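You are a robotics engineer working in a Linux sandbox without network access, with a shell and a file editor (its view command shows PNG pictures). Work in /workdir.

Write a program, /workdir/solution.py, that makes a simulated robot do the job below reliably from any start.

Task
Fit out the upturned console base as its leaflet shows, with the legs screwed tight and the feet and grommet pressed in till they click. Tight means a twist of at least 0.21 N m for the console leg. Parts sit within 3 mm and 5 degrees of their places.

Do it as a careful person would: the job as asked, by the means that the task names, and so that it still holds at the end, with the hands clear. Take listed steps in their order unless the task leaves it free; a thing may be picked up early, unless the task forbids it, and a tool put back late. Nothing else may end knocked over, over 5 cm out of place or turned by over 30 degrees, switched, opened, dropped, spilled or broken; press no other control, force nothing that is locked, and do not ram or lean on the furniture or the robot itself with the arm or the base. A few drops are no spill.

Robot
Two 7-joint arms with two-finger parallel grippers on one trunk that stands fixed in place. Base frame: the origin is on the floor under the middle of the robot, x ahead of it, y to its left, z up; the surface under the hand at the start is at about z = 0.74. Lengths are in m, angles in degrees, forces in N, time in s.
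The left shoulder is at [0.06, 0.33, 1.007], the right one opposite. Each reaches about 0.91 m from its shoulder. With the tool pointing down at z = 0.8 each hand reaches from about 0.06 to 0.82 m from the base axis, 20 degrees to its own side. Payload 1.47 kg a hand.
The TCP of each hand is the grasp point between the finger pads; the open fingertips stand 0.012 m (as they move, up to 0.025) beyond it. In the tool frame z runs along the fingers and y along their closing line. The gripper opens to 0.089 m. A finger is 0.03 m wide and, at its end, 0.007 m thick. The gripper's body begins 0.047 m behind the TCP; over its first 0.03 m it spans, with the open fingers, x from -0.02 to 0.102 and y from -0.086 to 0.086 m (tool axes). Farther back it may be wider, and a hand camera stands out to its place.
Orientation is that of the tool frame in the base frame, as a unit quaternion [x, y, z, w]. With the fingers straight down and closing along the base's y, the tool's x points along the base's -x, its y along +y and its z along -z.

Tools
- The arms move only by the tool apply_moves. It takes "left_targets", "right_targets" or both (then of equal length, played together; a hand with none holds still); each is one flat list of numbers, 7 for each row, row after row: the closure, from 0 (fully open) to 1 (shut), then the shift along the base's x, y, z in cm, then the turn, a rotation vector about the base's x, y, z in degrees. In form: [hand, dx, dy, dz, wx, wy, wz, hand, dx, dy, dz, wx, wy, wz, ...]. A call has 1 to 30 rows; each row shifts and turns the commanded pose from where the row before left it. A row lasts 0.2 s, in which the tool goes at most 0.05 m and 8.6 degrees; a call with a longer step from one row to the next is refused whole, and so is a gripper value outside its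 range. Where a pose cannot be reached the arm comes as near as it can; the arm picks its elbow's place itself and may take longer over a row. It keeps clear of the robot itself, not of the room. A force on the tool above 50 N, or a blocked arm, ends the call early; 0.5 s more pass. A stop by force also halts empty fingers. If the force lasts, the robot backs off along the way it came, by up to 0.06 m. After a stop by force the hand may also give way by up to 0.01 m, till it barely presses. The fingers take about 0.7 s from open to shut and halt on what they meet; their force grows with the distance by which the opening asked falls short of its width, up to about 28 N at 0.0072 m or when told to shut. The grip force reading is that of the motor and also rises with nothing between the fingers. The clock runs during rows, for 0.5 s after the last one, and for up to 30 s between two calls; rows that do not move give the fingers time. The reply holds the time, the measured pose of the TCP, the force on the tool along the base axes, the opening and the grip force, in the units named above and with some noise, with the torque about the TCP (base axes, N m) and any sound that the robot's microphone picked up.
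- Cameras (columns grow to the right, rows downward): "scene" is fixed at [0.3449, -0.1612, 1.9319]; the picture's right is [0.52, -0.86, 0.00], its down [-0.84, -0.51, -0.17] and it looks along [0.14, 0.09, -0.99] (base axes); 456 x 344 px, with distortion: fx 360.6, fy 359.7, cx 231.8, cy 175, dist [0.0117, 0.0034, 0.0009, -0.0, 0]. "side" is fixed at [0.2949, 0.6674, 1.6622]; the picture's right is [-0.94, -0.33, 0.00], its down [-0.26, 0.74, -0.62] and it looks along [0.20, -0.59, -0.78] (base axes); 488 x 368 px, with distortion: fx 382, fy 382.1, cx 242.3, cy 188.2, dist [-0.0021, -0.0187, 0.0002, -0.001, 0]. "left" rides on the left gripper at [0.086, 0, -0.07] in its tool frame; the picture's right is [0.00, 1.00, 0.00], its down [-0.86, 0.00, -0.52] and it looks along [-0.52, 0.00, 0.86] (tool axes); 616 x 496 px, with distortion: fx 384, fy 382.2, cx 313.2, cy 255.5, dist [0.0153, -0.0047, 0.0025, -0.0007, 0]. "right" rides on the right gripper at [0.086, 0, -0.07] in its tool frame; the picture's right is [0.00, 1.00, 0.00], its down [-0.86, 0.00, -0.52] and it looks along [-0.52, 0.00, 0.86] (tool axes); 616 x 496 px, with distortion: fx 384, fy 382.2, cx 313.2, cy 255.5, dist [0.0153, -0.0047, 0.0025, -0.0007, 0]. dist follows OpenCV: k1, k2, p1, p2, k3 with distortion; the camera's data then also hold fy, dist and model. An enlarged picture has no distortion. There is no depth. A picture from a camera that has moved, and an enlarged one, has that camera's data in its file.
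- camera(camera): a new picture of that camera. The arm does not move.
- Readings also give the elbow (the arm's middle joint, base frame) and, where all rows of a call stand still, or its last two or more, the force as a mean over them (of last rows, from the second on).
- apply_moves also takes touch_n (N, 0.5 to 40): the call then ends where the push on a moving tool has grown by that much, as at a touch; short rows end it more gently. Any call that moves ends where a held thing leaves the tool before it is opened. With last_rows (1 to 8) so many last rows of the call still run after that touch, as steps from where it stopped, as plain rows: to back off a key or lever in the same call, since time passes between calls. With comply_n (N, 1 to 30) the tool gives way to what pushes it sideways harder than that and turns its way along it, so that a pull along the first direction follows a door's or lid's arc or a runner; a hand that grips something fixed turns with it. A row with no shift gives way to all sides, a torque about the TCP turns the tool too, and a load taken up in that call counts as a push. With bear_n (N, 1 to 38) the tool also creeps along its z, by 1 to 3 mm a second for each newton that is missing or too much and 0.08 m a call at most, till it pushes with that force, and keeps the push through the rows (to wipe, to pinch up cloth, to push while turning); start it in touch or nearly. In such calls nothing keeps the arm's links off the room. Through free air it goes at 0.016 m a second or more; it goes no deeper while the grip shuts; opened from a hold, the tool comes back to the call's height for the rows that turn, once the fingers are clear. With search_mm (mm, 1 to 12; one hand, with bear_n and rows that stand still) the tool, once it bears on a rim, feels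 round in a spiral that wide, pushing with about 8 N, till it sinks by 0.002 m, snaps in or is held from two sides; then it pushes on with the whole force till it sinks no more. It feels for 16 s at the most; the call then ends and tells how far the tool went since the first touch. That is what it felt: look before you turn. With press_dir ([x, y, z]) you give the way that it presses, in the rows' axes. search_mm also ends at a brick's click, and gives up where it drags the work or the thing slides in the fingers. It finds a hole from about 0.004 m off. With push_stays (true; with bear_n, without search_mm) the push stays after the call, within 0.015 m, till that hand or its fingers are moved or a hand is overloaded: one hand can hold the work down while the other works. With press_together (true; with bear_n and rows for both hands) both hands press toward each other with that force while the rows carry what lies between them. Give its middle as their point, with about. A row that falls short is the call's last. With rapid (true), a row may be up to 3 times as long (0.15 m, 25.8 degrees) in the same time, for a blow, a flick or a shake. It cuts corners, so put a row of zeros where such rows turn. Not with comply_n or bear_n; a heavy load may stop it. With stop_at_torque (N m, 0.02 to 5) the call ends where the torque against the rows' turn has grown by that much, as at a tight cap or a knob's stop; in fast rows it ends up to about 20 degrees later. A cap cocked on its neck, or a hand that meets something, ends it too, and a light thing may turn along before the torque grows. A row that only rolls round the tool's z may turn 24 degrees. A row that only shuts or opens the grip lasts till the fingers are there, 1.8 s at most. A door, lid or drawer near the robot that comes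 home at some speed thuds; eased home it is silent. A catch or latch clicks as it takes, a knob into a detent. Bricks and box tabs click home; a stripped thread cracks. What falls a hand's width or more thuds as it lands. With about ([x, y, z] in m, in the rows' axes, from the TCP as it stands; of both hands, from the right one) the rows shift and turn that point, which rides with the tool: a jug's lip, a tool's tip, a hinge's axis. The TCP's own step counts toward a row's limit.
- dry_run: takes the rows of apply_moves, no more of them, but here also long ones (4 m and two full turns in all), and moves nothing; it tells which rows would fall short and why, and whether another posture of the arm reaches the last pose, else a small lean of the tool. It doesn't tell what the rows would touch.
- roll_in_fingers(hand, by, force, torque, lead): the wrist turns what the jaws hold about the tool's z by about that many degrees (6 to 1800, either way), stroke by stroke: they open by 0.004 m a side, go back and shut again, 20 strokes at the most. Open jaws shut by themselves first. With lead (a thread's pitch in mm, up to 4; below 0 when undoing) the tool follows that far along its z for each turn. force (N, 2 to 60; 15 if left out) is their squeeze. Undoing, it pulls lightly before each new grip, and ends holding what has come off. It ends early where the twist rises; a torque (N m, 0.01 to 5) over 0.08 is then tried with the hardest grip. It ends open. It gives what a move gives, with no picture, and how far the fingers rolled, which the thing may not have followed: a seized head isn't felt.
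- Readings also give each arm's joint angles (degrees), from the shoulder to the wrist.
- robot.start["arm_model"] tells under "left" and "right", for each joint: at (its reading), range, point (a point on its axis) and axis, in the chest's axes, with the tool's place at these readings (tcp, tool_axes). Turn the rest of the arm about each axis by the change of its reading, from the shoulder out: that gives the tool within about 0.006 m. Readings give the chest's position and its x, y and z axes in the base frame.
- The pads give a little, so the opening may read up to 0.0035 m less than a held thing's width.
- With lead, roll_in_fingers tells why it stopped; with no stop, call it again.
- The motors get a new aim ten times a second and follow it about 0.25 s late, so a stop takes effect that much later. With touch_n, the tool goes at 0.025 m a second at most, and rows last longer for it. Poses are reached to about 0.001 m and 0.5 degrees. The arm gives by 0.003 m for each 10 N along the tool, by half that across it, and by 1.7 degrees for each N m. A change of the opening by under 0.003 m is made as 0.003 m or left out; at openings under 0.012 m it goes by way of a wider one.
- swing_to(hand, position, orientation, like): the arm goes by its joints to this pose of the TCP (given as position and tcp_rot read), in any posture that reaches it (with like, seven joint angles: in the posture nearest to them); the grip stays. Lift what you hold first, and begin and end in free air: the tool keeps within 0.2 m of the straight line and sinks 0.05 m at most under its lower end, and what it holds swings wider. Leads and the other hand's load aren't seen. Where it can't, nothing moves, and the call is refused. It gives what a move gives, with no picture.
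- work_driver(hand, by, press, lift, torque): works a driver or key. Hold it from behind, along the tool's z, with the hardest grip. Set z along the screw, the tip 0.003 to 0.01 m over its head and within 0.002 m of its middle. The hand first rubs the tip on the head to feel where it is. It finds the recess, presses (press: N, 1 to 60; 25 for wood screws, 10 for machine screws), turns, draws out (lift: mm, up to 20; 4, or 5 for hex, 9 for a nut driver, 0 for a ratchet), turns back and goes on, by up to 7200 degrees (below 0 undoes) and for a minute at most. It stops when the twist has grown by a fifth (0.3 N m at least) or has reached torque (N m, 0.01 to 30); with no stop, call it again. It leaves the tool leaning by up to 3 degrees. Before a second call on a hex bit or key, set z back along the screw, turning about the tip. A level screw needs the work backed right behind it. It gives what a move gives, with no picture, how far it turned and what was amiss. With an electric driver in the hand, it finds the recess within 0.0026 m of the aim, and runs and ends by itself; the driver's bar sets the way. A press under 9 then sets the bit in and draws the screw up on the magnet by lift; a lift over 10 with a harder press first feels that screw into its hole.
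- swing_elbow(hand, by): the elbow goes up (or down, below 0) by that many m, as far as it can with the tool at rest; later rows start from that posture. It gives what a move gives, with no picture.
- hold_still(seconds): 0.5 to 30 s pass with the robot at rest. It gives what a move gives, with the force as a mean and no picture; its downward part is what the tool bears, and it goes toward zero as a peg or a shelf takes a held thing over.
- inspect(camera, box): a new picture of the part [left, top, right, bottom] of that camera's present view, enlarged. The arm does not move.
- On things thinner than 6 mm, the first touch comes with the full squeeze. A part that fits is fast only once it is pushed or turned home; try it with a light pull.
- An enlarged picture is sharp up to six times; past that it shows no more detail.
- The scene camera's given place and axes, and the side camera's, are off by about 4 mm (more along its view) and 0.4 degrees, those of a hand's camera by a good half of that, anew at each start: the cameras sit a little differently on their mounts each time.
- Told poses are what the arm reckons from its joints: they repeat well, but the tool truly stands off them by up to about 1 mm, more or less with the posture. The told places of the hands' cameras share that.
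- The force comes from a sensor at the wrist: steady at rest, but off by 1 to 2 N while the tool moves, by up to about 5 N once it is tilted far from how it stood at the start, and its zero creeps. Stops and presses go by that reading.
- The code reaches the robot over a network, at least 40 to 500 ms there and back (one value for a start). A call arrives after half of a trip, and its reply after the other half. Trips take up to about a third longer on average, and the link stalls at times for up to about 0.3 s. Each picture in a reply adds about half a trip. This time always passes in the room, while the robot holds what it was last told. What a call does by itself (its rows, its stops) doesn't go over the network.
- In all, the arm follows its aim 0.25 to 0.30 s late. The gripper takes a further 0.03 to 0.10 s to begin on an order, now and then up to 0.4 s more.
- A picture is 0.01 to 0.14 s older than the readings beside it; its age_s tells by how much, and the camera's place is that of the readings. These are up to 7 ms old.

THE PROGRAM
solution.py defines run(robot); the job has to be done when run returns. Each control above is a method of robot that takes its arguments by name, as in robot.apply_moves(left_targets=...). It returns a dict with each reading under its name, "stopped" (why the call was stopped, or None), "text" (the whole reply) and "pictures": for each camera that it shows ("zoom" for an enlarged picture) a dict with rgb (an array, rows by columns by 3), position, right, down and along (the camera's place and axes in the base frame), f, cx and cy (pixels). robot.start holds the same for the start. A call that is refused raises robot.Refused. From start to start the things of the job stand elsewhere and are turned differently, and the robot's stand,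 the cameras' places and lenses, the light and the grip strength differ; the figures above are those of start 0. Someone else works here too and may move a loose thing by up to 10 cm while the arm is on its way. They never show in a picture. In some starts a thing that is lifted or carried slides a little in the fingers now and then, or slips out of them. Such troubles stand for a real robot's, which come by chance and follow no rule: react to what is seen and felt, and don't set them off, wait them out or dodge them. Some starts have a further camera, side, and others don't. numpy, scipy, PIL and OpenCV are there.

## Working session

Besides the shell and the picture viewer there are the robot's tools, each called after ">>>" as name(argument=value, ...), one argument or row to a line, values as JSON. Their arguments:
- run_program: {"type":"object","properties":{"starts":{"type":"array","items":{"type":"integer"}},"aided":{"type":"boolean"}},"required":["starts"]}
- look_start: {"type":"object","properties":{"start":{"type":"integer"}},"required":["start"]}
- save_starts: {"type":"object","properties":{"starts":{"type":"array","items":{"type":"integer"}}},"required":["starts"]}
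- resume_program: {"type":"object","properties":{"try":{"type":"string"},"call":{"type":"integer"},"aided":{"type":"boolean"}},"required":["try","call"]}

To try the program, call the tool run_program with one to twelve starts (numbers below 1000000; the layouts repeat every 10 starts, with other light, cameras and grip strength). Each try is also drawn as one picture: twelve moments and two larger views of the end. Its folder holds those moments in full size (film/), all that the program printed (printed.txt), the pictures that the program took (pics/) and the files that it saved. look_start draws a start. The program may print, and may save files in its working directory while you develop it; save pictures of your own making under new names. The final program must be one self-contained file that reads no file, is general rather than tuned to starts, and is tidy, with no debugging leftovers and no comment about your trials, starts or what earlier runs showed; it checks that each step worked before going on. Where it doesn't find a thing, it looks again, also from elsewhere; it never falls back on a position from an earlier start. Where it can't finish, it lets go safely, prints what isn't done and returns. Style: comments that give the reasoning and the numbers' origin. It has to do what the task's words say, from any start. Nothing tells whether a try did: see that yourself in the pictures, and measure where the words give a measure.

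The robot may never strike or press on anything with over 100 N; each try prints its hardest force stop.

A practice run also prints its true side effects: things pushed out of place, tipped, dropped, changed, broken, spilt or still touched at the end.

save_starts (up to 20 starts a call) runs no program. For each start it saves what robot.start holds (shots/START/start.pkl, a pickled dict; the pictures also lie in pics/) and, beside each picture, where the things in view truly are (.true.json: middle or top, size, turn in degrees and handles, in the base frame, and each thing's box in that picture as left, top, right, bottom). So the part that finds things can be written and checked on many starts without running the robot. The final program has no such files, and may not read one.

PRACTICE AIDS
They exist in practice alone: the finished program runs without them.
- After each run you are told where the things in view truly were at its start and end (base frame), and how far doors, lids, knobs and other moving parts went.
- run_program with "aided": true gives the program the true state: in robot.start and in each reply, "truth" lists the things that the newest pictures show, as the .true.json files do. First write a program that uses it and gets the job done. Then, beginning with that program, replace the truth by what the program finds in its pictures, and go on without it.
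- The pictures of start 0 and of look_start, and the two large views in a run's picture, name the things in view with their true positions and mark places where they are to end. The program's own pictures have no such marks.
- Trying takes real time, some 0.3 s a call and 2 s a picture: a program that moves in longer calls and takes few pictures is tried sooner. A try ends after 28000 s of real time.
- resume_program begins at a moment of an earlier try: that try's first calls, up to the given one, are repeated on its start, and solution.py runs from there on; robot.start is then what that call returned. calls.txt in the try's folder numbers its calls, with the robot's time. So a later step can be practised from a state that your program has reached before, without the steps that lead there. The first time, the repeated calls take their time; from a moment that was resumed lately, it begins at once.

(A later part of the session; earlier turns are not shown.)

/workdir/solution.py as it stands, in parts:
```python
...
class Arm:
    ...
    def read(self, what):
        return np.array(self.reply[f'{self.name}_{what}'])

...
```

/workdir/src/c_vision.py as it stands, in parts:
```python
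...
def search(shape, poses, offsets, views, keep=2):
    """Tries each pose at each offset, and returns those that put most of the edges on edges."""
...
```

View /workdir/runs/036_start101/film.png

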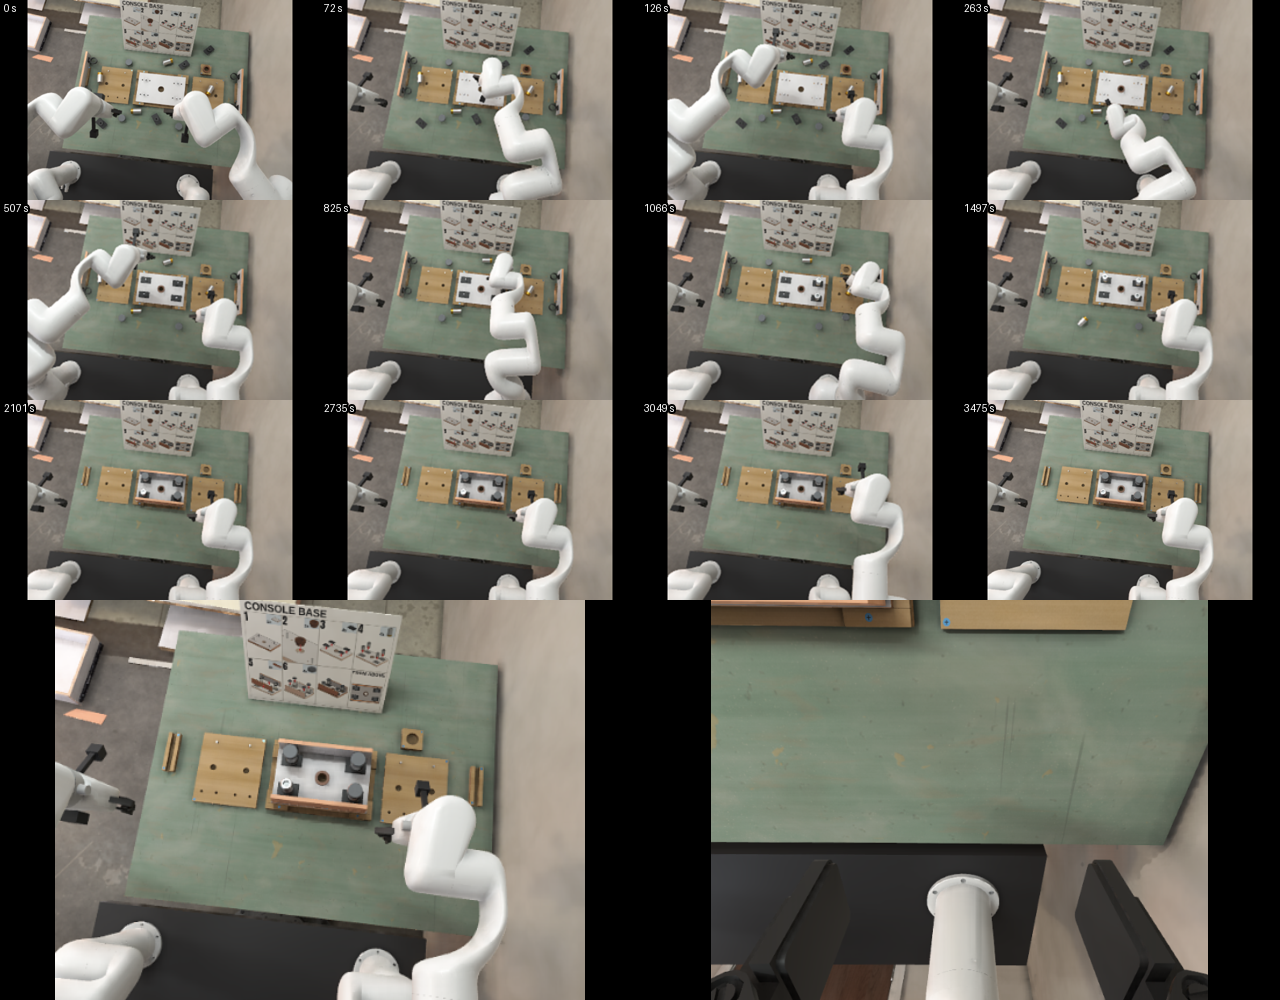

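```bash
cd /workdir && cat > zs.py <<'E'
import sys,glob,cv2,numpy as np
ims=[]
for a in sys.argv[1:]:
    R,lo,hi=a.split(':');R=glob.glob(f'runs/{R}')[0]
    calls=[int(l.split()[0]) for l in open(R+'/calls.txt') if l.split()[-1]=='inspect'];Z=sorted(glob.glob(R+'/pics/*zoom.png'),key=lambda f:int(f.split('/')[-1].split('_')[0]))
    print(len(calls),len(Z))
    for c,f in zip(calls,Z):
        if int(lo)<=c<=int(hi):
            im=cv2.resize(cv2.imread(f),(250,200));cv2.putText(im,f'{R[-3:]} c{c}',(4,16),0,0.5,(0,255,255),1);ims.append(im)
ims+=[ims[0]*0]*(-len(ims)%5)
cv2.imwrite('v/a.png',np.vstack([np.hstack(ims[k:k+5]) for k in range(0,len(ims),5)]))
E
python zs.py 036_start101:692:738 036_start109:600:618 036_start109:695:708 036_start109:785:802 036_start109:880:925; sed -n '608,622p;700,712p' runs/036_start109/calls.txt | tr '\n' '|'
```

```text
119 119
130 130
130 130
130 130
130 130
608 1256.5 s apply_moves|609 1257.9 s hold_still|610 1258.3 s inspect|611 1260.8 s apply_moves|612 1263.7 s apply_moves|613 1265.8 s apply_moves|614 1267.6 s apply_moves|615 1270.4 s apply_moves|616 1271.6 s apply_moves|617 1273.8 s swing_to|618 1275.2 s hold_still|619 1276.3 s apply_moves|620 1277.7 s apply_moves|621 1280.2 s swing_to|622 1281.7 s hold_still|700 1402.4 s hold_still|701 1402.9 s inspect|702 1405.2 s apply_moves|703 1408.1 s apply_moves|704 1410.3 s apply_moves|705 1412.1 s apply_moves|706 1414.9 s apply_moves|707 1416.1 s apply_moves|708 1418.2 s swing_to|709 1419.6 s hold_still|710 1420.8 s apply_moves|711 1422.4 s apply_moves|712 1425.5 s swing_to|
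```

View /workdir/v/a.png

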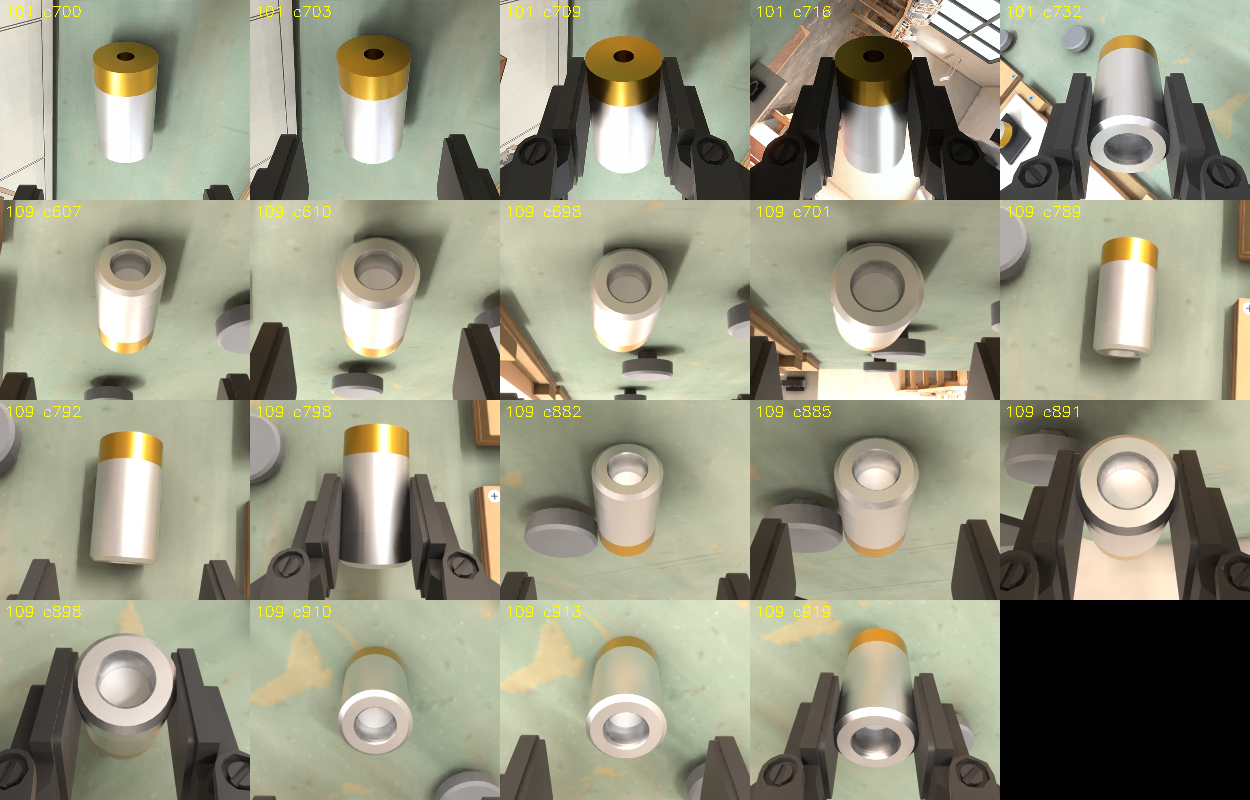

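```bash
cd /workdir && cat > st.py <<'E'
import glob,re,collections
N=collections.Counter();S=collections.Counter();sl=[]
for f in sorted(glob.glob('runs/0[12]*/log.txt')):
    g=None
    for l in open(f):
        if m:=re.search(r'choose .*?(grommet|plate|leg|plinth|foot) .* t(\S+) (\w+) cost \S+ w(\d+)/\d+ bite(\S+) pitch(\S+) lean(\d+)',l):
            nxt=(m[1],m[3][:9],'b'+m[5])+(('lean%d'%(15*round(int(m[7])/15)),) if m[1]=='leg' else ())
        elif ' grip ' in l and 'TROUBLE' not in l:
            g=nxt;N[g]+=1;nxt=(g[0],'second')
        elif 'slipped' in l and g: S[g]+=1
        elif 'SLID' in l: sl.append((g[0],g[1:3],re.search(r'SLID (.*?\]\[.*?\])',l)[1]))
print(' | '.join(f"{' '.join(k)} {S[k]}/{N[k]}" for k in sorted(N) if N[k]>=8 or S[k]))
print(len(sl))
for s in sorted(sl):
    if s[0] in('leg','plinth'): print(s[0],*s[1],s[2])
E
python st.py | head -50 | cut -c1-1500
```

```text
foot into_othe b3 0/8 | foot into_seat b12 0/109 | foot into_seat b4 0/18 | foot onto_benc b7 0/39 | grommet into_seat b2.5 1/54 | grommet onto_benc b12 1/31 | leg into_othe b12 lean0 0/25 | leg into_othe b12 lean15 1/12 | leg into_othe b3 lean0 1/6 | leg into_othe b3 lean15 0/9 | leg into_othe b7 lean15 0/29 | leg into_seat b13 lean0 4/106 | leg onto_benc b3 lean45 3/15 | leg onto_benc b7 lean30 6/96 | leg onto_benc b7 lean45 1/6 | leg second 1/72 | plate into_seat b3 6/215 | plate onto_benc b3 1/14 | plinth into_seat b14 5/86 | plinth onto_benc b14 1/6
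36
leg into_othe b12 [ 0.8 0.1 -0.7][ 0. 2.4 -0. ]
leg into_othe b12 [-0.1 -0.1 -1.5][ 0. -1.6 -0.1]
leg into_othe b3 [0.8 0.2 0.2][0. 8.2 0.2]
leg into_othe b7 [ 0.3 -0. -0.2][0. 4.1 0.3]
leg into_othe b7 [ 1. -0. -0.9][-0.1 5. -0.6]
leg into_othe b7 [ 2.9 -0.1 -0. ][0. 5. 0.3]
leg into_othe b7 [-0.5 0.2 -0.8][ 0. 1.9 -0.6]
leg into_seat b13 [ 0. -0.5 3.6][0. 0.8 0. ]
leg into_seat b13 [ 3.8 0.5 15.8][-0. -5.3 0.1]
leg into_seat b13 [-5. 0.2 3.9][-0.1 4.9 -2.4]
leg into_seat b13 [0.3 0.1 3.6][-0. 1.2 -0. ]
leg into_seat b13 [1. 0.3 3.3][ 0. 0.4 -0.1]
leg onto_benc b3 [-3.4 -0.1 5.1][-0. 12.1 -0.3]
leg onto_benc b7 [ 0.4 -0. 1. ][ 0. -2.9 -0.2]
leg onto_benc b7 [ 0.5 -0. 0.3][0. 8.7 0.1]
leg onto_benc b7 [ 2.8  0.  11.4][ 0.1 14.6  0.8]
leg onto_benc b7 [ 3.6 -0.  12.7][ 0.2 15.1  1.8]
leg onto_benc b7 [-3.1  0.   1.3][ 0.  -1.6 -2.2]
leg onto_benc b7 [0.7 0.2 0.5][-0. -1.8 -0.1]
leg second [-2.6 0.2 -1.3][ 0. -0.7 0.1]
leg second [1. 1. 2.][-0. -0.6 -0.2]
plinth into_othe b12 [ 1.6 0.1 -1.7][ 0. -6.6 -0.8]
plinth into_othe b12 [-0.2 -0.1 0.6][-0. 2.1 -0.3]
plinth into_othe b12 [-1.2 0.1 3. ][-0. -2.4 -2. ]
plinth into_seat b14 [ 0.6 -0.2 1.2][ 0. -1.2 -0. ]
plinth into_seat b14 [-0.4 -0.3 -1. ][ 0. 2. -0.]
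```

```bash
cd /workdir && cmp solution.py final_v2.py && echo same && python -c "import ast;ast.parse(open('solution.py').read());print('parses')" && wc -l solution.py && grep -nE "open\(|truth|imwrite|np\.save|np\.load|pickle|LOG" solution.py | head; sed -n 1,30p solution.py
```

```text
same
parses
1564 solution.py
"""Fits out the upturned console base in the leaflet's order: grommet, leg plates, legs, plinth boards, feet.

Each arm first calibrates its hand camera on the base, and both survey the bench. Patches of colour tell
where parts may lie; fitting the edges of their known shapes to the pictures tells how they lie. For each
seat a planner picks an arm, a part and a grip. A part that can't go in as it lies is first stood on the
bench or passed to the other hand. Each step is checked by sight, touch or sound, and after a setback
the robot frees its hands, surveys the bench anew and tries again.

Lengths are in metres unless marked as mm, angles in degrees, forces in newtons.
"""
import itertools
from collections import Counter
from contextlib import suppress
from dataclasses import dataclass
from functools import cache, cached_property

import cv2
import numpy as np
from scipy import ndimage
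from scipy.optimize import least_squares
from scipy.spatial import ConvexHull
from scipy.spatial.distance import cdist
from scipy.spatial.transform import Rotation

MM = 0.001
UP = np.array([0.0, 0.0, 1.0])


# ---------------------------------------------------------------- poses (4 x 4 matrices)
```

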